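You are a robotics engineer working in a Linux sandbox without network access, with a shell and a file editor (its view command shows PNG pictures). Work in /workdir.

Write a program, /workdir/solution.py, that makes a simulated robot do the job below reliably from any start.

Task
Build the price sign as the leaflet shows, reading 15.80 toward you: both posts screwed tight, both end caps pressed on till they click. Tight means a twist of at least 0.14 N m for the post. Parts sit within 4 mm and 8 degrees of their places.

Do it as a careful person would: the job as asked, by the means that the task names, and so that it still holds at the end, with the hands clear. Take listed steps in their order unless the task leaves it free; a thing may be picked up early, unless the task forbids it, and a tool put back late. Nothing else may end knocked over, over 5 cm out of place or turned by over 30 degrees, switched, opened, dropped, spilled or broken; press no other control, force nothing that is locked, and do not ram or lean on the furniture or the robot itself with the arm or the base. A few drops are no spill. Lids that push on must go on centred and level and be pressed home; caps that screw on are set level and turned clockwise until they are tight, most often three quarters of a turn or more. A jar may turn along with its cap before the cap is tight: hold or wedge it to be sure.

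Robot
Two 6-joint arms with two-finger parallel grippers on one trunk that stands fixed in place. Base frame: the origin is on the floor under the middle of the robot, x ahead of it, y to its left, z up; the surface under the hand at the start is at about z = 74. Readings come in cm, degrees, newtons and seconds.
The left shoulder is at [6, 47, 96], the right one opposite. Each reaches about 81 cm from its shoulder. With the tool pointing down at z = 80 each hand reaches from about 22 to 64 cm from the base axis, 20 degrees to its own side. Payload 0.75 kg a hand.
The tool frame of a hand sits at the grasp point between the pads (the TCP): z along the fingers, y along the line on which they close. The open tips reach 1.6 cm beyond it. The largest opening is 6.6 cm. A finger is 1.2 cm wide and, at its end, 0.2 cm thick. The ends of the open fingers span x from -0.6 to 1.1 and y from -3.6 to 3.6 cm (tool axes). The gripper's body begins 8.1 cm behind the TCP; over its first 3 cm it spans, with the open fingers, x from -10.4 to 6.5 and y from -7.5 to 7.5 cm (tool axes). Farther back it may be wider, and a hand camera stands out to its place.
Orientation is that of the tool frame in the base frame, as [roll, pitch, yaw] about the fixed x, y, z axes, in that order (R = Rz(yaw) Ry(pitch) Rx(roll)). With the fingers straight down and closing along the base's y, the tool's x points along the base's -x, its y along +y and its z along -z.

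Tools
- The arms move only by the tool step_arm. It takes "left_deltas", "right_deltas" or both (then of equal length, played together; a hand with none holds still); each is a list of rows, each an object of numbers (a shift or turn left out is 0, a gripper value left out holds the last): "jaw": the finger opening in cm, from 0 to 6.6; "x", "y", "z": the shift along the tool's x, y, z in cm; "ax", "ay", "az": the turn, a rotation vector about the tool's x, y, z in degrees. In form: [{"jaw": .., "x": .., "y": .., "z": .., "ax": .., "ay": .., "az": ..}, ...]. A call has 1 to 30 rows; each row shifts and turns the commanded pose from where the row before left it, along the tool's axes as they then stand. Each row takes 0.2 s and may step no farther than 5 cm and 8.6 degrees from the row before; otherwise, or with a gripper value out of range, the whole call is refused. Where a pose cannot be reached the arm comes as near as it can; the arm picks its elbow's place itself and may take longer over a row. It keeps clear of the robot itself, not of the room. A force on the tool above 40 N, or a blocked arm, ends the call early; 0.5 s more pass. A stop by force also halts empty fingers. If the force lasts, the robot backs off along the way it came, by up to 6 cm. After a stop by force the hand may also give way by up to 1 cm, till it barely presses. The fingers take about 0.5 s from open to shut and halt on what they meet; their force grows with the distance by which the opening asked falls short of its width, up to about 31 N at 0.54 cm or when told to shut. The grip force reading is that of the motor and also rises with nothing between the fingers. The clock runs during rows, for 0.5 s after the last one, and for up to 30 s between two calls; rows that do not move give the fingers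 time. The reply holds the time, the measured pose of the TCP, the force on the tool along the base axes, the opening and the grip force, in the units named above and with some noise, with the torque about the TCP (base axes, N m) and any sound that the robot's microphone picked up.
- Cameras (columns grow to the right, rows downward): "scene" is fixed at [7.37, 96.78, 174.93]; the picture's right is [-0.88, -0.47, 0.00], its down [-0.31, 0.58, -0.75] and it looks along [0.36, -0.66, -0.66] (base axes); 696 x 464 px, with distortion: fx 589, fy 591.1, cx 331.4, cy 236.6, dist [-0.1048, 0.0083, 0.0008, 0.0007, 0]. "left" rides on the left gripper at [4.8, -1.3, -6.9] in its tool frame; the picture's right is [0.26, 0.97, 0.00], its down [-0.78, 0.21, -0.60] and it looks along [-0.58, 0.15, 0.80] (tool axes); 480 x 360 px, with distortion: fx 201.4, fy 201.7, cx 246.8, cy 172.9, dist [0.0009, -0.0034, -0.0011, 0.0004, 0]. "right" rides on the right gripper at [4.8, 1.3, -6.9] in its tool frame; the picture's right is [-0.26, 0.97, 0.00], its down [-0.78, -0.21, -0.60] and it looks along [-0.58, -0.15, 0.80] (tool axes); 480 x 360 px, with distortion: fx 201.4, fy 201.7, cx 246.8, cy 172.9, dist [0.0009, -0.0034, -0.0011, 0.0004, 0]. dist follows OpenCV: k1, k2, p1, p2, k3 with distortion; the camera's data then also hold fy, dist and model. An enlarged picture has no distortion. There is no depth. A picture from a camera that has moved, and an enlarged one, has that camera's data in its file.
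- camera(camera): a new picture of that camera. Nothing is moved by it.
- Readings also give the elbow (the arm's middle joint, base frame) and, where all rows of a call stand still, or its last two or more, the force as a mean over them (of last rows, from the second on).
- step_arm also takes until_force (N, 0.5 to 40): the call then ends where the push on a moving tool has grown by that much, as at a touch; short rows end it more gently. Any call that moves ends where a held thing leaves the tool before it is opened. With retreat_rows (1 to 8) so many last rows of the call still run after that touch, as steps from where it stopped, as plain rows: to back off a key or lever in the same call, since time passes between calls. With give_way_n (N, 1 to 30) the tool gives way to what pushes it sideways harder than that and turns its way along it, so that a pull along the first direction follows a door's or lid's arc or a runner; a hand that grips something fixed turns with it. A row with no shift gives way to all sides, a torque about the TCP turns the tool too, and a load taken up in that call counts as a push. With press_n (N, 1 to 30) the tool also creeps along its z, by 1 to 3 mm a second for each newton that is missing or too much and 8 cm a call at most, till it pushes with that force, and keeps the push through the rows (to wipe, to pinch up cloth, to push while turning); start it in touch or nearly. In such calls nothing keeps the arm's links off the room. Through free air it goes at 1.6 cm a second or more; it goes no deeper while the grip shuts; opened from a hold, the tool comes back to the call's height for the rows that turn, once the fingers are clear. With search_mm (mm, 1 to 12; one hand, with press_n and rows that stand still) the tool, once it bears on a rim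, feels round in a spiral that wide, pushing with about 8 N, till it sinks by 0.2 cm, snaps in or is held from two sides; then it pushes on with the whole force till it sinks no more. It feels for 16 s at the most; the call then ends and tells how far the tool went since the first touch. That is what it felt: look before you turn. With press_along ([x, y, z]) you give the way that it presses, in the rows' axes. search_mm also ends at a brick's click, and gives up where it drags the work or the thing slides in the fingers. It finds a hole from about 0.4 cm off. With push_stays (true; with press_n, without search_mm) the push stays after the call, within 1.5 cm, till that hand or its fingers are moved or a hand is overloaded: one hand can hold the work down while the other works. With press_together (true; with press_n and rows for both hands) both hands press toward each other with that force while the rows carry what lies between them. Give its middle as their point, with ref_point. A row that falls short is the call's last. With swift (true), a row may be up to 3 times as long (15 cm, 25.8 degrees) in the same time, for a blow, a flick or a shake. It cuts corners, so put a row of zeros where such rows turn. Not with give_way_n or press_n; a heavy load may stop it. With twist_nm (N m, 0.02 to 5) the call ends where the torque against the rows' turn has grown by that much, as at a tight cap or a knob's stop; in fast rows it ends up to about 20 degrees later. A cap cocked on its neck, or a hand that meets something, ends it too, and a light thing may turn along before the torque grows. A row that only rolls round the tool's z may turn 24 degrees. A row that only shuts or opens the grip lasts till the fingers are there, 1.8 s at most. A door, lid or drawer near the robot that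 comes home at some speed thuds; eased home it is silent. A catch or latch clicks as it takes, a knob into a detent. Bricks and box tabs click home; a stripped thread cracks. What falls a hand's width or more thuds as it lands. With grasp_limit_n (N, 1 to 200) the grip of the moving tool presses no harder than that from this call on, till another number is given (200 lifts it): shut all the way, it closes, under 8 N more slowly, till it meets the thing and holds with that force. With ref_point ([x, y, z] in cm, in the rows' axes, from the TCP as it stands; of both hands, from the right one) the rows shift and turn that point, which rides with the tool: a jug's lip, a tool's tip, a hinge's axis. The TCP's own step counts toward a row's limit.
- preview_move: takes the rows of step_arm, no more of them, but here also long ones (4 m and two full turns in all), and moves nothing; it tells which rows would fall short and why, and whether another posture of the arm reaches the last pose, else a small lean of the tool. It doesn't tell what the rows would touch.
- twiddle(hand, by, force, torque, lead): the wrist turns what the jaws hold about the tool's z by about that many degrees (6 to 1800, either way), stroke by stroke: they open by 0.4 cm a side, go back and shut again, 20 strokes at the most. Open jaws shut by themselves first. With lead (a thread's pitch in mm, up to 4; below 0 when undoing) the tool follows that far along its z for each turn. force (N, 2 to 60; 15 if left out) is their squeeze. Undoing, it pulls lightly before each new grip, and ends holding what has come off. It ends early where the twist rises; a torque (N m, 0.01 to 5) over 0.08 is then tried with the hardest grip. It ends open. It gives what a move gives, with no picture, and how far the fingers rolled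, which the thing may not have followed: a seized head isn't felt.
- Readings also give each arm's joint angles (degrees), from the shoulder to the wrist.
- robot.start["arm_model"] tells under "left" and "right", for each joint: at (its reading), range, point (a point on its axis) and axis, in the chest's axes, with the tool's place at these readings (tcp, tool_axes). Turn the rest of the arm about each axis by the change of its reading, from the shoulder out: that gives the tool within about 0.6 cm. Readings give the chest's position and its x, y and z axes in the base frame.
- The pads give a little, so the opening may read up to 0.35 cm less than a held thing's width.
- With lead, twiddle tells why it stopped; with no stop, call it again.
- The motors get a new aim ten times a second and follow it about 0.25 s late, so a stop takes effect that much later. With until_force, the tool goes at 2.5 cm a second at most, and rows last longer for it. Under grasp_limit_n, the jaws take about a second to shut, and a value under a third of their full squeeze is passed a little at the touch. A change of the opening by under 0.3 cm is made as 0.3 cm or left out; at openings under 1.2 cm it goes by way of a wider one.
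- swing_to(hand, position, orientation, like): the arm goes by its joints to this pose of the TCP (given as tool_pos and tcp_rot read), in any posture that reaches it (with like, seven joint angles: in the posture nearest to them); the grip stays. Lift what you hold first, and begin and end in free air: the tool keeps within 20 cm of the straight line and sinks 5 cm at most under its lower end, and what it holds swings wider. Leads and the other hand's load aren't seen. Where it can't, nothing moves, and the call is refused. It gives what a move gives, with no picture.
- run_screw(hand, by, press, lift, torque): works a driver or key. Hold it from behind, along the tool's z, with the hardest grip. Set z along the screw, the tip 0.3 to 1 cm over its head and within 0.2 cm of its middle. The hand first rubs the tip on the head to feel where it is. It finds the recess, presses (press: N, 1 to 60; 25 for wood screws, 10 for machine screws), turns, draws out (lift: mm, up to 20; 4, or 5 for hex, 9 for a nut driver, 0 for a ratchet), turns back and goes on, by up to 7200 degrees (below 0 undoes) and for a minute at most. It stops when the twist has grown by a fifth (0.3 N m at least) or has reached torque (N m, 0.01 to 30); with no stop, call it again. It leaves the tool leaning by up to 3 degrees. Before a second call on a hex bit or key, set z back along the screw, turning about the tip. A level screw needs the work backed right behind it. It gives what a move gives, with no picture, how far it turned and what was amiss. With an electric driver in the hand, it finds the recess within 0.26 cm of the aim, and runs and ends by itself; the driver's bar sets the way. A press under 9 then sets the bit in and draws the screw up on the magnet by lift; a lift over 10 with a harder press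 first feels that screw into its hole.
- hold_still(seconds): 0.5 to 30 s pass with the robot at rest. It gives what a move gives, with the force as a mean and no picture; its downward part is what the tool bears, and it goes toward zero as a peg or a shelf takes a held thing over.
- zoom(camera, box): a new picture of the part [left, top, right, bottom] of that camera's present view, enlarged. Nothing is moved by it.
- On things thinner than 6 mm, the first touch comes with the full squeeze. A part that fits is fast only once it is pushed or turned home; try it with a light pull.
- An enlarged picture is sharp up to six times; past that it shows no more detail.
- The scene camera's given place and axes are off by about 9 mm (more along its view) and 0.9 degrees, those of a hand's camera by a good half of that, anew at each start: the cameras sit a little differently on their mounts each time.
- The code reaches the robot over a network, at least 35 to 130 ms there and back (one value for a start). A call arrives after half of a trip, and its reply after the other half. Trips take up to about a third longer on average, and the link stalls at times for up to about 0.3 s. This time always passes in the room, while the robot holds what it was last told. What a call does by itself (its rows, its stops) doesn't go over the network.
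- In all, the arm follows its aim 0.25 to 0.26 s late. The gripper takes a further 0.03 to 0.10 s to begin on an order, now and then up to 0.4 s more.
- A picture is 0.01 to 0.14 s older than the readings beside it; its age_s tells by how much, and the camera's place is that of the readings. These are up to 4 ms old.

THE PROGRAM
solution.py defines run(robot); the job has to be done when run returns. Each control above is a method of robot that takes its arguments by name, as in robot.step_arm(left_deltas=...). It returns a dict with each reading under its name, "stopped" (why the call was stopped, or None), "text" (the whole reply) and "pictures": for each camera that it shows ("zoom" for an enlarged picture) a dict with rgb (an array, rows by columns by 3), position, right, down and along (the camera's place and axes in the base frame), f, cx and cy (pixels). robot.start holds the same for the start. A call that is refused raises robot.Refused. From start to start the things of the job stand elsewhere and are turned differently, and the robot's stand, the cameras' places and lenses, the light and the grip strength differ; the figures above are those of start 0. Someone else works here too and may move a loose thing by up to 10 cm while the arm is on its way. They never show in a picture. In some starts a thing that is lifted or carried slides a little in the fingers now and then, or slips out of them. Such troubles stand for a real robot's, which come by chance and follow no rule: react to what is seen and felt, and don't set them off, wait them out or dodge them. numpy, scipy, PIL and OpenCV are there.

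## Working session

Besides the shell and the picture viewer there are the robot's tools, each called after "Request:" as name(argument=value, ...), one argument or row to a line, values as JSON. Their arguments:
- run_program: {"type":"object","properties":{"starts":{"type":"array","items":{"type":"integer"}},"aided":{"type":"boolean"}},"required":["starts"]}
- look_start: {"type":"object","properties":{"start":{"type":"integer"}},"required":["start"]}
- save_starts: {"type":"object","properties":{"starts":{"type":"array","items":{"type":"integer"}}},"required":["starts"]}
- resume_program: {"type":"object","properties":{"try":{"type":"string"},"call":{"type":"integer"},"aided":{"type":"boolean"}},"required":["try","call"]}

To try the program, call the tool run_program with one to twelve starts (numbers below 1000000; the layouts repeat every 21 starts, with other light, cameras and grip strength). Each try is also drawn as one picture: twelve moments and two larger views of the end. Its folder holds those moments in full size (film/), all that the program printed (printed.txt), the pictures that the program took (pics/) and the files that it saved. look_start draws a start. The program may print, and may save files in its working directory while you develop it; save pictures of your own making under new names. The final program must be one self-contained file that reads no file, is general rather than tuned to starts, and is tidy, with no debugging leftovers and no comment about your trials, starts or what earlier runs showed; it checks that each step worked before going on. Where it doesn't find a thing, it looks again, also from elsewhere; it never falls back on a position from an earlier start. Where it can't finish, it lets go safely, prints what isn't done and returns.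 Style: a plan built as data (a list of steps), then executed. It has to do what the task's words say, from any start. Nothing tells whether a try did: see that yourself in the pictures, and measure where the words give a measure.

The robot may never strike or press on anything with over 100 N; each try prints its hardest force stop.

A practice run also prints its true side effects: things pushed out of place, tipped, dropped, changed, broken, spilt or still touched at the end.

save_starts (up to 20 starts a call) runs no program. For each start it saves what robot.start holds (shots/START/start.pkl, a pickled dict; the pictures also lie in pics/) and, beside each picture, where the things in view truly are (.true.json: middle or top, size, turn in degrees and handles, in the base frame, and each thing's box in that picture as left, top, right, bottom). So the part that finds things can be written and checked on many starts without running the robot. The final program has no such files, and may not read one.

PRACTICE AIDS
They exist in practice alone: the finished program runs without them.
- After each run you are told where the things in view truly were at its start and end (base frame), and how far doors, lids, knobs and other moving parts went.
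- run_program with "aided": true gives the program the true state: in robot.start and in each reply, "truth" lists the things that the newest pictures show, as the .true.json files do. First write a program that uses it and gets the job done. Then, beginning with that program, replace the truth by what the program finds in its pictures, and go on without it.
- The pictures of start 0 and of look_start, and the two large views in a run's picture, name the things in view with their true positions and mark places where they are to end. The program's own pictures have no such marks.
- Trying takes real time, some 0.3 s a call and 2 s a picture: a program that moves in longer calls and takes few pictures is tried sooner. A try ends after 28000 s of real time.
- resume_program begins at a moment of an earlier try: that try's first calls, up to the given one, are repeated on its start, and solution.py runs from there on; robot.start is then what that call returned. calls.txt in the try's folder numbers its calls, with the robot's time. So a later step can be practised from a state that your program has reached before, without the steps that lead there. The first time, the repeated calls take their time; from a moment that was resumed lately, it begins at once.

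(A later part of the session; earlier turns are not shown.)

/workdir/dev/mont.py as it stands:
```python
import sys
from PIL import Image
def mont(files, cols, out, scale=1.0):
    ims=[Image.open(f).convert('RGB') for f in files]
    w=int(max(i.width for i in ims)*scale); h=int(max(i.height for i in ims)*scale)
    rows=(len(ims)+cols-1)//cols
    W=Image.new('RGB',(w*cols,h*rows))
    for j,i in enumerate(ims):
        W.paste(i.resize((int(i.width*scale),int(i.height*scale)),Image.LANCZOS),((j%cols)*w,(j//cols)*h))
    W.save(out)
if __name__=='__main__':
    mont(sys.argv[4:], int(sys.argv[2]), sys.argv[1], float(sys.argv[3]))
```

View /tmp/m.png

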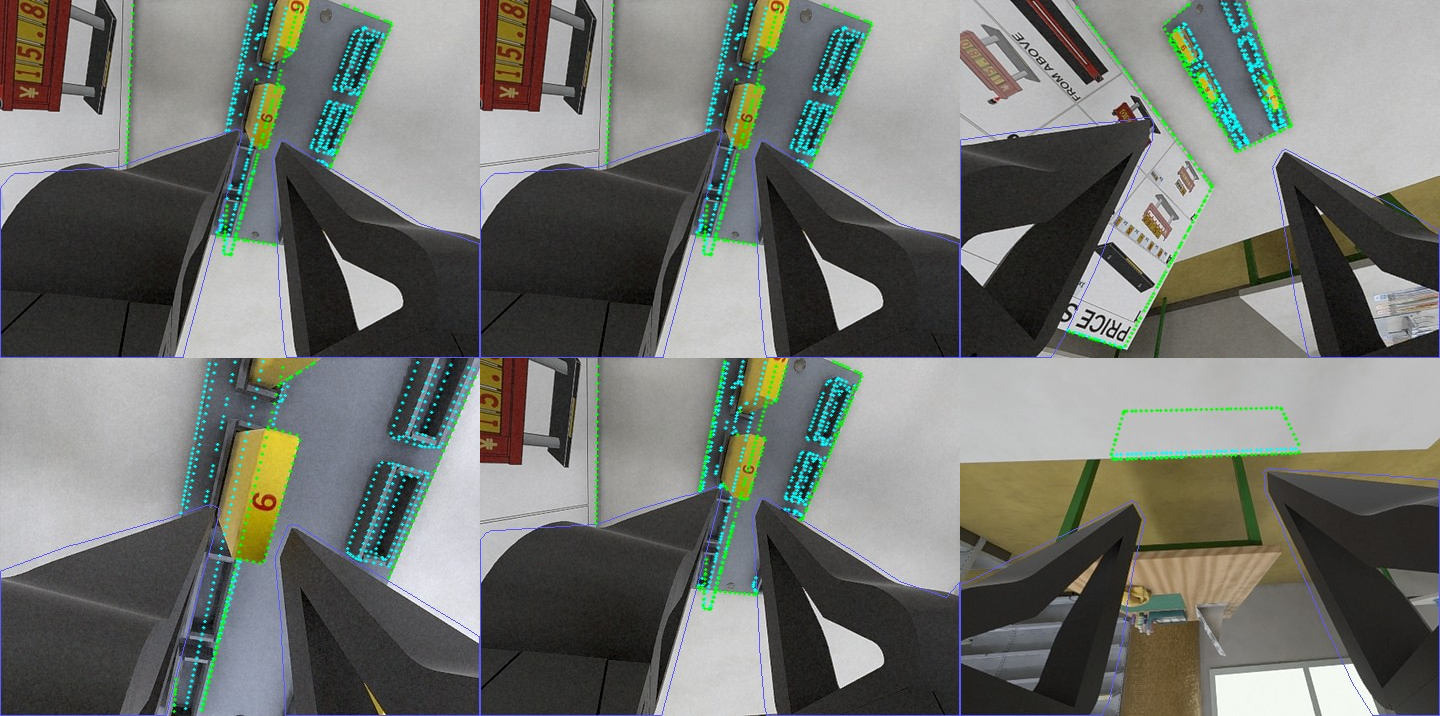

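```bash
cd /workdir && cat src/i_find.py
```

```text
from h_grasps import *
from scipy.optimize import linear_sum_assignment
# ---------------------------------------------------------------- finding the things

def overhead(view, level, scale):
    """An empty view straight down from a view's place, with scale pixels to the cm on a level over the table.

    Also returns where each of its pixels lies in the given view.
    """
    eye = view.camera.at
    camera = Node('overhead', pose(eye, [[0, 1, 0], [1, 0, 0], [0, 0, -1]]))
    above = View(np.zeros((100 * scale, 160 * scale, 1), np.float32), scale * (eye[2] - level), (eye[1::-1] - (-80, 10)) * scale, camera)
    pixels = np.stack(np.meshgrid(np.arange(above.w), np.arange(above.h)), -1)
    uv, z = view.project(above.on_level(pixels, level))
    return above, np.where(z[..., None] > 1, uv, -9).astype(np.float32), above.on_level(pixels, TABLE)


def stencil(above, pieces, T, origin, size, band):
    """For each colour of the pieces at the pose T: 1 where it should show, and less than 0 in a band round them."""
    labels = np.zeros((size, size), np.uint8)
    for k, (shape, offset) in enumerate(pieces):
        labels[above.paint(np.zeros_like(labels), shape, T @ offset, origin=origin) > 0] = k + 1
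    around = (cv2.dilate(labels, np.ones((2 * band + 1,) * 2)) > 0) & (labels == 0)
    colours = np.array([''] + [shape.colour for shape, _ in pieces])
    return {c: ((colours == c)[labels] - 0.5 * around).astype(np.float32) for c in set(colours[1:]) - {'white'}}


def sightings(view, hidden, on_table, pieces, rests, yaws):
    """Poses on the table in which pieces (shape, offset) cover their colours in a view, the best first."""
    cloud = np.vstack([apply(offset, shape.box) for shape, offset in pieces])
    middle, span = (cloud.min(0) + cloud.max(0)) / 2, np.linalg.norm(np.ptp(cloud, axis=0))
    level, scale = TABLE + apply(rests[0], middle)[2], int(np.clip(50 / span, 1, 5) + 0.5)
    above, uv, ground = overhead(view, level, scale)
    free = view.open_at(uv) & (cv2.remap(hidden, uv, None, cv2.INTER_NEAREST) == 0) & on_table(ground)
    maps = {shape.colour: (2 * cv2.remap(view.colour_map(shape.colour), uv, None, cv2.INTER_LINEAR) - 1) * free for shape, _ in pieces}
    blobs = cv2.GaussianBlur(sum(m.clip(0) for c, m in maps.items() if c != 'white'), (0, 0), span * scale / 6)
    half, reach, band = int((0.6 * span + 2) * scale), int((span / 3 + 1) * scale), max(2, int(0.7 * scale))
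    maps = {c: np.pad(m, half + reach) for c, m in maps.items()}
    free, found = np.pad(free.astype(np.float32), half + reach), []
    for _ in range(10):
        _, strength, _, anchor = cv2.minMaxLoc(blobs)
        if strength < 0.04:
            break
        cv2.circle(blobs, anchor, int(1.3 * reach), 0, -1)
        window = tuple(slice(a, a + 2 * (half + reach) + 1) for a in anchor[::-1])
        for rest, yaw in itertools.product(rests, yaws):
            T = turn(Z, yaw) @ rest
            T = pose((above.on_level(anchor, level) - apply(T, middle)) * (1, 1, 0) + TABLE * Z) @ T
            shown = stencil(above, pieces, T, np.subtract(anchor, half), 2 * half + 1, band)
            _, score, _, at = cv2.minMaxLoc(sum(cv2.matchTemplate(maps[c][window], s, cv2.TM_CCORR) for c, s in shown.items()))
            weights = sum(np.abs(s) for s in shown.values())
            seen = (weights * free[window][at[1]:at[1] + 2 * half + 1, at[0]:at[0] + 2 * half + 1]).sum()
            if score > 0.3 * seen + 0.1 * weights.sum():
                found.append((score, pose(np.r_[np.subtract(at[::-1], reach) / scale, 0]) @ T))
    return [T for _, T in sorted(found, key=lambda sighting: -sighting[0])]


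def try_pose(view, pieces, others, T, spread):
    """Fits pieces (shape, offset) near the pose T with all else held still; returns their mean mark and the pose."""
    belief, root = Belief(), Node('trial', T)
    belief.loosen(belief.add(root, slack()), spread, pose(apply(T, pieces[0][0].middle)))
    bodies = [Node('piece', offset, shape, root) for shape, offset in pieces]
    still = View(view.raw, view.f, view.centre, Node('camera', view.camera.world), view.blind)
    return agreement(fit(belief, still, bodies, bodies + others)), root.T


def distinct(poses, shape, spins, count):
    """The first few of the poses that differ from one another by more than a symmetry."""
    kept, boxes = [], np.array([apply(spin, shape.box) for spin in spins])
    for T in poses:
        gaps = [np.abs(apply(T, boxes) - apply(other, shape.box)).max((1, 2)).min() for other in kept]
        if len(kept) < count and min(gaps, default=np.inf) > 0.8 + 0.05 * shape.span:
            kept.append(T)
    return kept


SIGNS = '0135689.'
FONT = """
...####... .......... ...###.... ..######.. ...#####.. ....###... ...####... ..........
..######.. ....##.... ..######.. ..######.. ...#####.. ..######.. ..######.. ..........
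..##..##.. ....##.... ..#...##.. ..##...... ..##...#.. ..##..##.. ..##..##.. ..........
.###..##.. .....#.... ......##.. ..##...... ..##...... ..##..##.. .##...##.. ..........
.###..###. .....#.... ......##.. ..#####... ..#####... ..##..##.. .###...#.. ..........
.##...###. .....#.... ...####... ..######.. .#######.. ..######.. ..##..###. ..........
.##...###. .....#.... ...#####.. ......##.. .########. ..######.. ..#######. ..........
.###..###. .....#.... .....###.. ......###. .###..###. ..##.###.. ...#####.. ..........
.###..###. .....#.... ......###. ......###. ..##...##. .##...###. ......##.. ..........
..##..##.. .....#.... ......###. ......##.. ..##...##. .###..###. ......##.. ..........
..######.. ....###... .###..##.. .###.###.. ..###.##.. .###..###. ..##.###.. ....###...
...####... ...####... ..######.. ..#####... ...#####.. ..######.. ..#####... ...####...
....##.... ....###... ...####... ...###.... ....##.... ...####... ...###.... ....###...
"""
GLYPHS = {sign: cv2.resize(np.float32([[c == '#' for c in row] for row in FONT.split()[k::len(SIGNS)]]), (60, 78))
          for k, sign in enumerate(SIGNS)}


def legibility(view, T, sign):
    """How well the front of a tile at T shows a sign, up to 1."""
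    x, z = np.meshgrid(np.arange(-1.8, 1.8, 0.05), np.arange(6.0, 1.5, -0.05))
    c = view.sample(view.project(apply(T, np.stack([x, np.full_like(x, -0.5), z], -1)))[0])
    return cv2.matchTemplate(1 - c[..., 1] / (c[..., 0] + 0.02), GLYPHS[sign], cv2.TM_CCOEFF_NORMED).max()


def rearrange(parts, order):
    """Gives each of several like parts the place of another."""
    for part, (T, slot) in zip(parts, [(parts[k].T, parts[k].slot) for k in order]):
        part.T, part.slot = T, slot


LOOKOUTS = [(60, 25), (66, 38), (68, 8), (40, 25), (40, 48), (33, 0), (60, -25), (66, -35), (40, -25), (40, -48)]


class Surveyor(Cell):
    """Knows which things there are, and finds those that are missing."""

    def __init__(self, robot):
        super().__init__(robot)
        self.everything = []
        self.rack, self.base, self.leaflet = (self.enlist(Node(name, shape=shape)) for name, shape in
                                              (('rack', RACK), ('base', BASE), ('leaflet', LEAFLET)))
        self.frame, self.rail = (self.enlist(Part(name, KINDS[name])) for name in ('frame', 'rail'))
        self.stand = self.enlist(Node('card stand', shape=STAND))
        self.card = self.enlist(Part('card', KINDS['card']), self.stand, pose(STAND_TOP * Z), slack((0.1, 0.05, 0), (1.5, 0, 0.3)))
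        self.enlist(Node('flash', shape=FLASH), self.card)
        self.tiles = {sign: self.enlist(Part(f'tile "{sign}"', KINDS['tile']), self.rack, pose((*slot, RACK_TOP)),
                                        slack((0.03, 0.03, 0), (0.5, 0, 0.3))) for sign, slot in zip(SIGNS, RACK_SLOTS)}
        self.posts, self.caps = ([self.enlist(Part(f'{side} {name}', KINDS[name])) for side in ('left', 'right')]
                                 for name in ('post', 'cap'))
        for stud, post in zip(STUDS, self.posts):
            self.enlist(Node('stud', shape=STUD), self.base, pose(stud))
            self.enlist(Node('spigot', shape=SPIGOT), post)

    def enlist(self, node, parent=None, T=np.eye(4), spread=None):
        """Adds a thing that is yet to be found, or one that rides on another, fixed there unless it has a spread."""
        node.T, node.parent = T, parent
        self.everything.append(node)
        if parent is None:
            self.missing.append(node)
        if parent is None or spread is not None:
            self.belief.add(node, slack() if spread is None else spread)
        return node

    def set_missing(self, node, missing):
        self.missing = [body for body in self.everything if (missing if body is node else body in self.missing)]
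        self.things = [body for body in self.everything if not any(body.rides_on(other) for other in self.missing)]

    def lose(self, node):
        """Gives a thing up as missing; it keeps the pose in which it was last believed to be."""
        if self.holder(node):
            self.holder(node).held = None
        self.belief.pin(node, node.world, None, slack())
        self.set_missing(node, True)

    def pieces(self, node):
        return [(body.shape, inv(node.world) @ body.world) for body in self.everything if body.rides_on(node)]

    def guesses(self, node, view):
        """Where a view suggests that a thing lies on the table."""
        shape, loose = node.shape, isinstance(node, Part)
        hidden = np.zeros_like(view.blind)
        for body in self.things:
            if view.shows(body) and not (shape is TILE and body is self.rack):
                covered = view.paint(np.zeros_like(hidden), EASEL if body is self.leaflet else body.shape, body.world, 0.3)
                hidden |= covered * (view.colour_map('black') > 0.3) if body is self.base and node.carried else covered
        pieces = [piece for piece in self.pieces(node) if piece[0] not in (STUD, SPIGOT)]
        yaws = np.arange(*((0, 360) if loose else (-168, -10)), 6 if shape.span > 15 else 15)
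        margin = -1 if node is self.leaflet else 0.5 if shape.span > 12 else 2
        farthest = 85 if loose else np.inf
        return sightings(view, hidden, lambda P: (self.table.at(self.table.from_edge, P) > margin) & (P[..., 0] < farthest), pieces,
                         node.kind.rests if loose else [np.eye(4)], yaws)

    def overlaps(self, shape, T):
        """Whether a shape at T would reach well into a known thing."""
        return any(min(shape.distance(apply(inv(T) @ body.world, body.shape.skin)).min(),
                       body.shape.distance(apply(inv(body.world) @ T, shape.skin)).min()) < -0.65 for body in self.things)

    def propped(self, node, T):
        """The pose T of a lying part that may have fallen, raised and tipped as the base beneath it demands."""
        shape, length = node.shape, T[:3, :3] @ node.shape.length
        if not node.carried or self.base in self.missing or abs(length[2]) > 0.7:
            return T
        poses = about(apply(T, shape.middle), turn(np.cross(Z, length), 90 - angle(length, Z) + np.arange(-30, 31))) @ T
        P = shape.skin @ poses[:, :3, :3].transpose(0, 2, 1) + poses[:, None, :3, 3]
        on_base = (np.abs(apply(inv(self.base.world), P)[..., :2]) < BASE.high[:2] - 0.3).all(2)
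        lifts = (TABLE + BASE_TOP * on_base - P[..., 2]).max(1)
        return pose(lifts.min() * Z) @ poses[lifts.argmin()] if on_base.any() or abs(length[2]) > 0.02 else T

    def examine(self, node, camera, poses, spread, parent=None):
        """Looks closely at a place where a missing thing may have one of the poses; returns whether it is there."""
        shape, pieces, place = node.shape, self.pieces(node), Node('place', pose(apply(poses[0], node.shape.middle)))
        close = self.picture(camera, place.at, 0.55 * shape.span + 3)
        others = [body for body in self.things if close.shows(body)]
        free = np.hypot(spread, self.belief.doubt(place, camera) * (1 - ON_TABLE))

        def merit(trial):
            return trial[0] - 0.12 * (trial[2][2, 2] < 0.9) - (parent is None and self.overlaps(shape, trial[1]))

        trials = [(*try_pose(close, pieces, others, T, free), T) for T in poses]
        trials += [(*try_pose(close, pieces, others, T, free), guess) for _, T, guess in sorted(trials, key=merit)[-2:]]
        mark, T, guess = max(trials, key=merit)
        log('   examine', node.name, camera.name, apply(T, shape.middle), heading(T).round(), T[2, 2].round(1), np.array([t[0] for t in trials]))
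        if mark < (0.5 if node is self.leaflet else 0.6) or parent is None and self.overlaps(shape, T):
            return False
        self.belief.pin(node, T, None, slack(3, 8), place.T)
        self.set_missing(node, False)
        node.mark = mark
        fit(self.belief, close, self.bodies_of(node), others + self.bodies_of(node), search=False)
        self.belief.constrain(node, parent, guess, pose(node.middle), (5 * spread if parent else np.where(spread > 0, np.inf, 0)) + 1e-3)
        self.belief.attach(node, parent)
        return True

    def locate(self, node, view, hints=()):
        """Looks for a missing thing in its seats, at the hinted poses and wherever a view seems to show it."""
        shape, loose = node.shape, isinstance(node, Part)
        for parent, T in node.seats.items() if loose else ():
            if parent in self.things and self.examine(node, view.camera, [parent.world @ T], slack(0.15, 2), parent):
                return
        spread = slack(2.5, 7) if node is self.leaflet else slack(0.3 + shape.span / 50, 5)
        guesses = np.array(distinct([*hints, *self.guesses(node, view)], shape, node.kind.spins if loose else [np.eye(4)], 40))
        for _ in range(5):
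            if not len(guesses):
                return
            near = np.linalg.norm((guesses - guesses[0]) @ np.r_[shape.middle, 1], axis=1) < shape.span / 2
            if self.examine(node, view.camera, [self.propped(node, T) for T in guesses[near][:8]], spread * ON_TABLE):
                return
            guesses = guesses[~near]

    def search(self, camera):
        """Fits the known things in a camera's view, and looks in it for the missing ones, the large ones first."""
        view = self.picture(camera)
        self.take_in(view)
        self.table.note(view)
        for node in list(self.missing):
            earlier = [other.shape for other in self.missing[:self.missing.index(node)]]
            if node.shape not in earlier and (node.shape.span > 12 or all(shape.span < 12 for shape in earlier)):
                self.locate(node, view)

    def overlook(self):
        """Moves the arms out of the scene camera's way and searches its view, twice if they still hide much."""
        for choice in range(1 + any(np.ptp(rests[:, 0]) for rests in self.rests.values())):
            for arm in self.arms:
                self.park(arm, choice)
            self.search(self.scene)

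    def inspect(self, part):
        """Makes sure of a lying part from close by and from the side, where its two ends can be told apart.

        After a poor view the better of the two findings is kept, and the part is looked at from elsewhere.
        """
        length = part.world[:3, :3] @ part.shape.length * (1, 1, 0)
        for again in range(3):
            camera = self.visit(part.middle, 18 + part.shape.span / 3, lambda sights: (
                np.abs(angle(sights, -Z) - 35) + 60 * np.abs(sights @ length) + self.random.uniform(0, 15, len(sights))))
            if camera is None:
                return
            view = self.picture(camera)
            self.take_in(view)
            self.table.note(view)
            before, earlier = self.belief.save(), part.mark
            self.lose(part)
            self.locate(part, view, [part.T, about(part.middle, turn(Z, 180)) @ part.T])
            mark = 0.0 if part in self.missing else part.mark
            if mark > 0.8 or not mark and (again or earlier < 0.85):
                return
            if mark < earlier:
                self.belief.restore(before)
                self.set_missing(part, False)

    def survey(self):
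        """Looks for the missing things from the scene camera, and then with the hands from all over the table."""
        points = [(*node.middle[:2], TABLE + 3) for node in self.missing if node.at.any()] + [(*xy, TABLE + 3) for xy in LOOKOUTS]
        for point in [None, *points, None]:
            before = list(self.missing)
            if not before:
                return
            if point is None:
                self.overlook()
            elif camera := self.visit(np.array(point), 32):
                self.search(camera)
            for node in before:
                if node not in self.missing and isinstance(node, Part) and node.parent is None:
                    self.inspect(node)
        if self.leaflet in self.missing:
            self.everything.remove(self.leaflet)
            self.set_missing(self.leaflet, False)
        if self.missing:
            raise Trouble('not found: ' + ', '.join(node.name for node in self.missing))

    def sight_table(self):
        """Finds the large things with the scene camera, so that the arms have landmarks."""
        for arm in self.arms:
            arm.anchor()
        self.overlook()
        if self.rack in self.missing and self.base in self.missing:
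            raise Trouble('neither the base nor the rack is seen')

    def take_stock(self):
        """Makes sure of each loose part, finds the rest, and tells the left ones from the right ones."""
        for part in sorted(self.things, key=lambda body: body.at[1]):
            if isinstance(part, Part) and part.parent is None:
                self.inspect(part)
        self.survey()
        for pair in (self.posts, self.caps):
            rearrange(pair, np.argsort([-part.at[1] for part in pair]))

    def read_tiles(self):
        """Reads the tiles in the rack, from close by if the scene camera doesn't show them well."""
        tiles, point, front = list(self.tiles.values()), self.rack.middle + 2 * Z, self.rack.world[:3, 1]
        for arm in self.arms:
            self.park(arm)
        for distance in (None, 26, 22):
            camera = distance and self.visit(point, distance, lambda sights: 2 * angle(sights, front - Z)) or self.scene
            view = self.picture(camera, point, 13)
            self.take_in(view)
            scores = np.array([[legibility(view, tile.world, sign) for tile in tiles] for sign in SIGNS])
            signs, order = linear_sum_assignment(-scores)
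            log('   read', order, scores[signs, order])
            if scores[signs, order].min() > 0.65:
                rearrange(tiles, order)
                for part in [*tiles, self.card]:
                    part.seats[part.parent] = part.T
                return
        raise Trouble('the tiles cannot be read')
```

```bash
cd /workdir && sed -n 1,100p runs/056_start362/log.txt | cut -c1-260
```

```text
MODE /workdir/runs/056_start362 0 1
## 0 find the large things call 0 cpu 1 wall 0
  v001 [7] scene f551 0.0s  (0)
   examine rack scene [55.95 32.5  76.11] -90.0 1.0 [0.92 0.92]
   examine base scene [60.11  3.37 74.71] -90.0 1.0 [0.8  0.81 0.79 0.6  0.79 0.79 0.79 0.8  0.8  0.79]
   examine leaflet scene [77.07 30.19 87.14] -91.0 1.0 [0.97 0.96 0.97 0.97 0.98 0.21 0.97 0.08 0.97 0.97]
   examine frame scene [ 53.35 -31.3   79.52] 102.0 1.0 [0.84 0.84 0.26 0.15 0.84 0.81]
   examine rail scene [ 30.26 -10.87  75.37] 78.0 1.0 [0.99 0.41 0.47 0.47 0.37 0.71 0.31 0.75 0.99]
   examine card stand scene [ 98.64 -26.12  74.99] -98.0 1.0 [0.   0.   0.01 0.   0.01 0.   0.   0.01 0.01 0.01]
   examine card stand scene [ 96.25 -34.57  74.93] -126.0 1.0 [0.01 0.   0.01 0.01]
   examine card stand scene [ 96.93 -44.66  74.88] -111.0 1.0 [0.   0.01]
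   examine card stand scene [107.09 -17.56  74.86] -39.0 1.0 [0.   0.01 0.   0.01 0.08]
== saved s1 at call 16
   cmp frame(53,-31 h102 up1.0) d0.9 y-78; rail(30,-11 h78 up1.0) d0.8 y79 MISSING ['card stand', 'left post', 'right post', 'left cap', 'right cap']
## 1 calibrate the left arm call 17 cpu 10 wall 46
  v002 [24] left f197 0.3s tile "6":0.67 stud:0.58 (13)
  v003 [27] left f197 0.1s rail:0.73 (1)
== saved s2 at call 27
## 2 calibrate the right arm call 27 cpu 10 wall 58
  v004 [38] right f197 0.8s base:0.73 tile "1":0.47 tile "6":0.57 tile ".":0.68 (10)
  v005 [41] right f197 0.2s stud:0.72 stud:0.59 (6)
  v006 [46] right f197 0.2s  (2)
== saved s3 at call 46
## 3 find all parts call 46 cpu 11 wall 81
  v007 [48] right f197 0.1s  (2)
   examine frame right [ 54.04 -31.15  79.54] -78.0 1.0 [0.9  0.92 0.66 0.71 0.91 0.92]
  v008 [52] right f197 0.1s  (4)
   examine rail right [ 30.74 -10.26  75.36] 79.0 1.0 [0.95 0.51 0.49 0.8  0.75 0.47 0.45 0.42 0.96 0.94]
  v009 [56] scene f551 0.2s frame:0.75 tile "1":0.74 tile "5":0.59 tile ".":0.67 (14)
   examine card stand scene [ 97.49 -22.92  74.91] -113.0 1.0 [0.   0.   0.   0.01 0.   0.   0.01 0.   0.01 0.01]
   examine card stand scene [ 98.74 -34.47  74.99] -99.0 1.0 [0.   0.   0.   0.01 0.   0.02]
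   examine card stand scene [106.68 -18.32  75.  ] -12.0 1.0 [0. 0. 0. 0. 0.]
   examine card stand scene [ 20.81 -66.47  74.97] -170.0 1.0 [0.03 0.03]
  v010 [63] left f197 0.2s rack:0.65 (11)
   examine card stand left [89.18 62.41 75.03] -148.0 1.0 [0.32 0.13 0.14 0.32]
   examine card stand left [58.88 32.28 75.  ] -90.0 1.0 [0.17 0.09 0.62 0.12 0.17 0.1  0.16 0.61]
  v011 [68] left f197 0.4s card:0.09 (10)
  v012 [71] left f197 0.4s card:0.21 (5)
  v013 [74] left f197 1.9s base:0.67 card:0.08 flash:0.00 tile "0":0.56 tile "6":0.38 (11)
   examine left post left [45.14 16.56 75.26] -21.0 0.0 [0.6  0.57 0.9  0.51 0.36 0.71 0.35 0.64 0.89 0.72]
   examine right post left [43.17  5.01 75.23] -25.0 -0.0 [0.65 0.82]
   examine left cap left [51.25 11.07 75.08] 30.0 1.0 [0.98 0.98 0.61 0.58 0.46 0.3  0.46 0.4  0.98 0.99]
  v014 [79] left f197 1.2s base:0.46 card:0.11 tile "0":0.28 tile "3":0.71 tile "6":0.28 tile ".":0.34 (12)
   examine left post left [45.13 16.49 75.3 ] 67.0 0.0 [0.98 0.79 0.76 0.97 0.98 0.76 0.97 0.78 0.97 0.97]
  v015 [82] left f197 0.9s rack:0.70 base:0.34 card:0.19 flash:0.00 tile "0":0.60 tile "6":0.31 right post:0.61 (13)
   examine right post left [43.07  4.86 75.27] 164.0 0.0 [0.98 0.58 0.98 0.6  0.55 0.98 0.97 0.63 0.98 0.97]
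  v016 [85] left f197 1.7s leaflet:0.62 card:0.06 tile "0":0.74 tile "6":0.74 (13)
   examine left cap left [51.11 11.24 75.09] 27.0 1.0 [0.86 0.31 0.83 0.39 0.4  0.36 0.34 0.37 0.83 0.86]
  v017 [89] left f197 0.2s  (4)
   examine right cap left [32.08 76.6  75.11] 15.0 1.0 [0.24 0.21 0.17 0.16 0.46 0.4  0.3  0.18 0.42 0.43]
  v018 [93] left f197 1.2s card:0.22 (10)
   examine right cap left [49.19 -5.23 75.09] -0.0 1.0 [0.98 0.84 0.97 0.52 0.33 0.31 0.25 0.41 0.97 0.98]
  v019 [101] right f197 1.5s card:0.04 tile "6":0.31 left cap:0.73 (13)
   examine right cap right [49.14 -5.32 75.1 ] -1.0 1.0 [0.99 0.73 0.9  0.78 0.3  0.3  0.33 0.38 0.93 0.99]
== saved s4 at call 102
   cmp base(60,5 h-90 up1.0) d0.0 y-90; frame(54,-31 h-77 up1.0) d0.2 y-78; rail(31,-10 h79 up1.0) d0.2 y79; card(59,33 h-90 up1.0) d57.9 y-90; left post(45,17 h159 up0.0) d0.1 y160; right post(43,5 h-19 up-0.0) d0.2 y-19; left cap(51,11 h27 up1.0) d0.1 y6; ri
## 4 read the tiles call 103 cpu 31 wall 180
  v020 [106] scene f2212 1.7s rack:0.74 card stand:0.00 card:0.00 flash:0.21 (16)
   read [4 3 1 5 6 0 7 2] [0.92 0.94 0.92 0.94 0.92 0.92 0.91 0.97]
== saved s5 at call 106
## 5 lay the left cap ready call 106 cpu 32 wall 185
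  v021 [111] left f197 0.8s  (6)
  v022 [113] left f356 0.3s  (3)
  v023 [113] left f356 0.4s  (3)
  v024 [113] left f356 0.4s  (3)
   jaw 2.04 2.2 lean 7.246601813240978 skew 0.0 q [ 37.  54.  61.   4.  58. 151.] at [0.11 0.42 2.1 ]
  v025 [121] left f197 0.5s left cap:0.96 (6)
  v026 [124] left f197 0.0s left cap:0.97 (1)
  v027 [126] left f197 0.0s left cap:0.97 (1)
  v028 [131] left f197 0.1s  (1)
== saved s6 at call 131
## 6 lay the right cap ready call 131 cpu 36 wall 231
  v029 [136] right f197 0.7s  (5)
  v030 [138] right f365 0.4s  (2)
   jaw 2.08 2.2 lean 15.265907471304208 skew 1.2744751999074826e-14 q [ 42.  54.  63.   7.  49. 159.] at [-0.28 -0.49  2.04]
  v031 [142] right f197 0.7s right cap:1.00 (5)
  v032 [145] right f197 0.2s right cap:0.97 (1)
  v033 [147] right f197 0.2s right cap:0.96 (1)
  v034 [152] right f197 0.3s  (2)
== saved s7 at call 152
## 7 lay the left post ready call 152 cpu 41 wall 269
  v035 [159] left f197 1.0s base:0.55 stud:0.43 (8)
      ends left post left 47 0.8604316455121471
  v036 [161] left f362 0.6s rack:0.74 (5)
   jaw 2.38 2.5 lean 44.98014669656163 skew 7.790718050265495e-15 q [  44.   36.  116. -131.   22.  152.] at [ 0.88 -0.    4.66]
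  v037 [165] left f197 1.4s base:0.36 tile "6":0.70 left post:0.78 stud:0.41 (10)
  v038 [165] left f197 2.1s base:0.35 tile "6":0.70 left post:0.79 stud:0.41 (10)
  v039 [165] left f197 1.8s base:0.35 tile "6":0.70 left post:0.78 spigot:0.75 stud:0.38 (10)
  v040 [168] left f197 0.2s left post:0.94 (2)
  v041 [170] left f197 0.3s left post:0.89 (2)
  v042 [175] left f197 0.3s  (2)
      ends left post left 44 0.8847836736495241
== saved s8 at call 175
## 8 lay the right post ready call 175 cpu 67 wall 423
  v043 [180] left f197 0.4s  (3)
      ends right post left 26 0.9987324562292675
  v044 [182] left f351 0.2s  (2)
   jaw 2.38 2.5 lean 7.701438563592669 skew 0.0 q [  51.   50.   70.   -5.   54. -145.] at [0.9  0.   3.78]
  v045 [186] left f197 0.3s right post:0.88 spigot:0.74 (3)
  v046 [191] left f197 0.8s base:0.35 right post:0.95 (5)
```

```bash
cd /workdir && rm -f /tmp/m.png; python3 dev/mont.py /tmp/m.png 2 1.0 runs/056_start362/v/001.jpg runs/056_start362/v/009.jpg runs/056_start362/v/010.jpg runs/056_start362/v/301.jpg; cat src/b_shapes.py; grep -h "examine card stand" runs/05[3-6]_*/log.txt | awk '{print}' | python3 -c "
import sys,re
for l in sys.stdin:
    m=re.findall(r'\[([^\]]*)\]',l)
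    try: mk=max(map(float,m[1].split()))
    except: continue
    if mk>0.45: print(l.split()[3], m[0], mk)
" | sort -k5 -n | head -70
```

```text
from a_geometry import *
# ---------------------------------------------------------------- shapes

def slab(length, width, z0, z1, x=0.0, y=0.0, taper=0.0):
    """A block; its top is drawn in by taper, or its underside if that is negative."""
    return [(x - length / 2 + d, x + length / 2 - d, y - width / 2 + d, y + width / 2 - d, z)
            for z, d in ((z0, max(-taper, 0)), (z1, max(taper, 0)))]


def pocket(length, width, wall, z0, z1, x=0.0, y=0.0):
    return ([slab(length + 2 * wall, wall, z0, z1, x, y + s * (width + wall) / 2) for s in (-1, 1)]
            + [slab(wall, width, z0, z1, x + s * (length + wall) / 2, y) for s in (-1, 1)])


class Shape:
    """A body of one colour, made of blocks, turned pieces and the rims of holes.

    A block lies between two level rectangles (x0, x1, y0, y1, z), a turned piece is (x, y, [(z, radius), ...])
    and a hole is (x, y, z, radius, +1 or -1 for the side it opens to). Bulk, if given, is a coarser list of
    blocks for collision checks.
    """

    def __init__(self, colour, blocks=(), lathes=(), holes=(), bulk=None, step=0.2):
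        self.colour, self.lathes = colour, lathes
        self.rods = np.array([(x, y, z0, z1, (r0 + r1) / 2) for x, y, outline in lathes
                              for (z0, r0), (z1, r1) in zip(outline, outline[1:]) if z1 > z0]).reshape(-1, 5)
        corners = [self.corners(block) for block in blocks]
        self.planes = np.array([self.faces(c) for c in corners]).reshape(-1, 6, 4)
        rings = [[self.ring(x, y, z, r, 20) for z, r in outline] for x, y, outline in lathes]
        self.hulls = [c.reshape(8, 3) for c in corners] + [np.vstack(pair) for r in rings for pair in zip(r, r[1:])]
        points = np.vstack(self.hulls)
        self.low, self.high = points.min(0), points.max(0)
        self.middle, self.span = (self.low + self.high) / 2, np.linalg.norm(self.high - self.low)
        self.length = np.eye(3)[np.argmax(self.high - self.low)]
        self.box = np.array(list(itertools.product(*zip(self.low, self.high))))
        solid = [self.corners(block).reshape(8, 3) for block in bulk or blocks]
        self.solids = np.array([np.r_[(c.min(0) + c.max(0)) / 2, np.ptp(c, axis=0) / 2, 0] for c in solid]
                               + [(x, y, (z0 + z1) / 2, 0, 0, (z1 - z0) / 2, r) for x, y, z0, z1, r in self.rods])
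        self.edges = self.trace(corners, holes, step)
        skin = np.vstack([self.edges[:, :3]] + [self.ring(x, y, z, r, 12) for x, y, z0, z1, r in self.rods
                                                for z in np.arange(z0 + 1, z1, 1.0)])
        self.skin, self.footing = (skin[np.unique(np.round(skin / size), axis=0, return_index=True)[1]] for size in (0.9, 2.2))

    @staticmethod
    def corners(block):
        return np.array([[[(r[i], r[2 + j], r[4]) for r in block] for j in (0, 1)] for i in (0, 1)], float)

    @staticmethod
    def ring(x, y, z, r, count):
        a = np.linspace(0, 2 * np.pi, count, endpoint=False)
        return np.c_[x + r * np.cos(a), y + r * np.sin(a), np.full(count, z)]

    @staticmethod
    def faces(c):
        planes = []
        for axis, side in itertools.product(range(3), (0, 1)):
            f = c.take(side, axis)
            n = unit(np.cross(f[1, 1] - f[0, 0], f[1, 0] - f[0, 1]))
            n *= np.sign(n @ (f.mean((0, 1)) - c.mean((0, 1, 2))))
            planes.append(np.r_[n, n @ f[0, 0]])
        return planes

    def trace(self, corners, holes, step):
        """Points on the edges: place, tangent, the normals of the two faces, and whether the edge is a crease."""
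        straight, curved = [], []
        for c, planes in zip(corners, self.planes):
            for k, si, sj in itertools.product(range(3), (0, 1), (0, 1)):
                i, j = [a for a in range(3) if a != k]
                a, b = np.moveaxis(c, k, 2)[si, sj]
                n = max(2, int(np.linalg.norm(b - a) / step))
                rest = np.r_[unit(b - a), planes[2 * i + si, :3], planes[2 * j + sj, :3]]
                straight += [np.r_[a + (b - a) * (m + 0.5) / n, rest] for m in range(n)]
        for x, y, outline in self.lathes:
            closed = [(outline[0][0], 0), *outline, (outline[-1][0], 0)]
            for (z0, r0), (z, r), (z1, r1) in zip(closed, closed[1:], closed[2:]):
                for u in self.ring(0, 0, 0, 1, max(16, int(r * 9 / step))):
                    curved.append(np.r_[(x, y, z) + r * u, np.cross(Z, u),
                                        unit(u * (z - z0) - Z * (r - r0)), unit(u * (z1 - z) - Z * (r1 - r))])
        E = np.array(straight + curved)
        around = [self.inside(E[:, :3] + 0.02 * (a * E[:, 6:9] + b * E[:, 9:])) for a, b in ((1, -1), (-1, 1), (1, 1))]
        filled = np.sum(around, axis=0)
        real = (filled == 2) | np.where(np.arange(len(E)) < len(straight), filled == 0, ~around[2])
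        rims = [np.r_[(x, y, z) + r * u, np.cross(Z, u), s * Z, s * Z, 2]
                for x, y, z, r, s in holes for u in self.ring(0, 0, 0, 1, 24)]
        return np.vstack([np.c_[E, filled == 2][real]] + rims)

    def inside(self, P):
        hit = (np.einsum('pi,bfi->pbf', P, self.planes[..., :3]) < self.planes[..., 3]).all(2).any(1)
        for x, y, z0, z1, r in self.rods:
            hit |= (np.hypot(P[:, 0] - x, P[:, 1] - y) < r) & (P[:, 2] > z0) & (P[:, 2] < z1)
        return hit

    def distance(self, P):
        """Signed distance of points from the body's bulk."""
        d = np.abs(P[:, None] - self.solids[:, :3]) - self.solids[:, 3:6]
        flat = (np.linalg.norm(np.maximum(d[..., :2], 0), axis=2) + np.minimum(d[..., :2].max(2), 0) - self.solids[:, 6])
        d = np.stack([flat, d[..., 2]])
        return (np.linalg.norm(np.maximum(d, 0), axis=0) + np.minimum(d.max(0), 0)).min(1)

    def first_hit(self, c, D, shrink=0.0):
        """For rays c + t D: the least t at which they meet the body."""
        D = np.where(np.abs(D) < 1e-9, 1e-9, D)
        a, b = (self.low - c) / D, (self.high - c) / D
        near = np.minimum(a, b).max(1) < np.maximum(a, b).min(1)
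        out, D = np.full(len(D), np.inf), D[near]
        if not len(D):
            return out
        normals = self.planes[..., :3].reshape(-1, 3)
        rate = (D @ normals.T + 1e-12).reshape(len(D), -1, 6)
        t = (self.planes[..., 3] - shrink - self.planes[..., :3] @ c) / rate
        spans = [(np.where(rate < 0, t, -np.inf).max(2), np.where(rate > 0, t, np.inf).min(2))]
        for x, y, z0, z1, r in self.rods:
            o = c[:2] - (x, y)
            A, B = (D[:, :2] ** 2).sum(1), D[:, :2] @ o
            s = np.sqrt(np.maximum(B * B - A * (o @ o - (r - 2 * shrink) ** 2), 0))
            a, b = (z0 + shrink - c[2]) / D[:, 2], (z1 - shrink - c[2]) / D[:, 2]
            spans.append((np.maximum((-B - s) / A, np.minimum(a, b))[:, None],
                          np.minimum((-B + s) / A, np.maximum(a, b))[:, None]))
        enter, leave = (np.hstack(ends) for ends in zip(*spans))
        out[near] = np.where((enter < leave) & (enter > 0), enter, np.inf).min(1)
        return out

    def seen_from(self, c):
        """The edge points that face a camera at c: place, tangent, outward direction, whether on the outline."""
        E = self.edges
        to = unit(c - E[:, :3])
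        f1, f2 = (to * E[:, 6:9]).sum(1), (to * E[:, 9:12]).sum(1)
        outline = (np.minimum(f1, f2) < 0) & (E[:, 12] == 0)
        out = [np.c_[E[:, :6], E[:, 6:9] + E[:, 9:12], outline][(np.maximum(f1, f2) > 0.05) | (E[:, 12] == 1)]]
        for x, y, profile in self.lathes:
            far, bearing = np.hypot(c[0] - x, c[1] - y) + 1e-6, np.arctan2(c[1] - y, c[0] - x)
            for (z0, r0), (z1, r1) in zip(profile, profile[1:]):
                k = (r0 + (r1 - r0) / (z1 - z0) * (c[2] - z0)) / far if z1 - z0 > 0.15 else 1
                for a in (bearing + np.arccos(k), bearing - np.arccos(k)) if abs(k) < 1 else ():
                    u = np.array([np.cos(a), np.sin(a), 0])
                    p0, p1 = (x, y, z0) + r0 * u, (x, y, z1) + r1 * u
                    n = max(2, int((z1 - z0) / 0.12))
                    places = p0 + (np.arange(n)[:, None] + 0.5) / n * (p1 - p0)
                    out.append(np.c_[places, np.tile(np.r_[unit(p1 - p0), u, 1], (n, 1))])
        return np.vstack(out)


# A part's own axes: x along the reading direction, z up, the origin in the middle of its underside.
STUD_X, PIN_X = 9.0, 13.7
BASE_TOP, POST_TOP, BEAM_TOP, POCKET_TOP, UPRIGHT_TOP, RAIL_TOP = 1.4, 8.0, 2.2, 3.6, 8.5, 1.4
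RACK_SLOTS = [(x, y) for y in (-3.5, 3.5) for x in (-8.1, -2.7, 2.7, 8.1)]
SLOT_X = [-6.45 + 4.3 * i for i in range(5)]
RACK_TOP, STAND_TOP = 0.5, 0.4
STUDS = np.array([(s * STUD_X, 0, BASE_TOP) for s in (-1, 1)])

BASE = Shape('black', [slab(27, 10, 0, 0.25, taper=-0.25), slab(27, 10, 0.25, 1.15), slab(27, 10, 1.15, BASE_TOP, taper=0.25)])
STUD = Shape('metal', lathes=[(0, 0, [(0, 0.4), (0.95, 0.4), (1.1, 0.28)])], step=0.1)
SPIGOT = Shape('metal', lathes=[(0, 0, [(POST_TOP, 0.6), (9.3, 0.6), (9.6, 0.4)])])
POST = Shape('metal', lathes=[(0, 0, [(0, 1.25), (POST_TOP, 1.25), *SPIGOT.lathes[0][2]])], holes=[(0, 0, 0, 0.45, -1)])
CAP = Shape('glossy black', lathes=[(0, 0, [(0, 1.1), (1.8, 1.1), (2.2, 0.65)])], step=0.12)
TILE = Shape('yellow', [slab(3.6, 1.0, 0, 6.2)])
CARD = Shape('white', [slab(18, 0.5, 0, 7.5)])
FLASH = Shape('yellow', [slab(6.48, 0.04, 0, 7.5, -5.76, -0.26)])
STAND = Shape('grey', [slab(15, 3.6, 0, STAND_TOP)] + [slab(11, 0.6, STAND_TOP, 2.0, y=s * 0.65) for s in (-1, 1)])
RACK = Shape('grey', [slab(23.2, 10.8, 0, RACK_TOP)]
             + [b for x, y in RACK_SLOTS for b in pocket(3.8, 1.2, 0.25, RACK_TOP, 1.7, x, y)],
             bulk=[slab(23.2, 10.8, 0, RACK_TOP)] + [slab(20.6, 1.7, 0, 1.7, y=y) for y in (-3.5, 3.5)], step=0.3)
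FRAME = Shape('red', [slab(29, 2.8, 0, BEAM_TOP), slab(4.0, 1.0, BEAM_TOP, 8.35, -10.8)]
              + [slab(1.3, 2.4, BEAM_TOP, UPRIGHT_TOP, s * PIN_X) for s in (-1, 1)]
              + [slab(21.5, 0.22, BEAM_TOP, POCKET_TOP, SLOT_X[2], s * 0.74) for s in (-1, 1)]
              + [slab(0.55, 1.26, BEAM_TOP, POCKET_TOP, x + 2.15) for x in SLOT_X[:4]]
              + [slab(0.2, 1.26, BEAM_TOP, POCKET_TOP, SLOT_X[2] + s * 10.65) for s in (-1, 1)],
              lathes=[(s * PIN_X, 0, [(UPRIGHT_TOP, 0.4), (10.7, 0.4), (11.1, 0.22)]) for s in (-1, 1)])
RAIL = Shape('red', [slab(29.4, 2.8, 0, RAIL_TOP)] + pocket(18.25, 0.7, 0.25, RAIL_TOP, 2.8),
             holes=[(s * PIN_X, 0, RAIL_TOP, 0.47, 1) for s in (-1, 1)])
LEAFLET = Shape('printed', [((-21, 21, 0, 0.4, 0), (-21, 21, 15.1, 15.5, 26.3))], step=0.5,
                bulk=[slab(42, 19 - y, 0, (y + 1.5) * 1.74, y=(19 + y) / 2) for y in np.arange(0, 15, 1.5)])
EASEL = Shape('grey', [((-21, 21, 0, 19, 0), (-21, 21, 15.1, 15.5, 26.3))], step=5)
left 58.88 32.28 75.   0.62
scene  58.9  -20.69  74.99 0.76
left  58.93 -20.2   75.02 0.77
scene  57.49 -20.56  75.09 0.77
scene  59.96 -21.85  74.89 0.77
scene  63.47 -25.89  74.98 0.78
scene  64.07 -34.92  74.89 0.78
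scene  61.39 -14.77  75.01 0.79
scene  69.12 -19.33  74.94 0.79
scene  69.27 -19.91  74.96 0.79
scene  70.23 -19.9   74.95 0.79
scene  70.43 -19.48  74.95 0.79
scene  70.46 -19.97  74.97 0.79
scene  62.33 -25.34  74.94 0.8
scene  64.48 -21.65  74.93 0.8
scene  69.14 -19.98  74.96 0.8
scene  63.35 -21.55  74.93 0.81
scene  67.88 -21.04  74.95 0.81
scene  63.53 -25.65  75.05 0.82
scene  63.86 -33.87  75.01 0.82
scene  63.32 -24.7   74.91 0.83
scene  64.34 -34.5   74.97 0.83
scene  68.66 -20.2   74.93 0.84
scene  69.08 -20.38  74.9  0.84
scene  58.71 -14.52  74.98 0.85
scene  68.4  -21.24  74.89 0.85
scene  63.24 -24.97  74.88 0.86
scene  68.51 -20.82  74.94 0.86
scene  69.23 -20.65  74.91 0.86
left  59.08 -20.95  74.98 0.87
scene  68.06 -20.2   74.93 0.88
scene  68.48 -21.16  74.92 0.88
scene  68.82 -19.53  74.98 0.88
scene  67.96 -19.66  74.81 0.9
scene  69.66 -19.33  74.89 0.9
scene  70.46 -21.78  74.88 0.9
```

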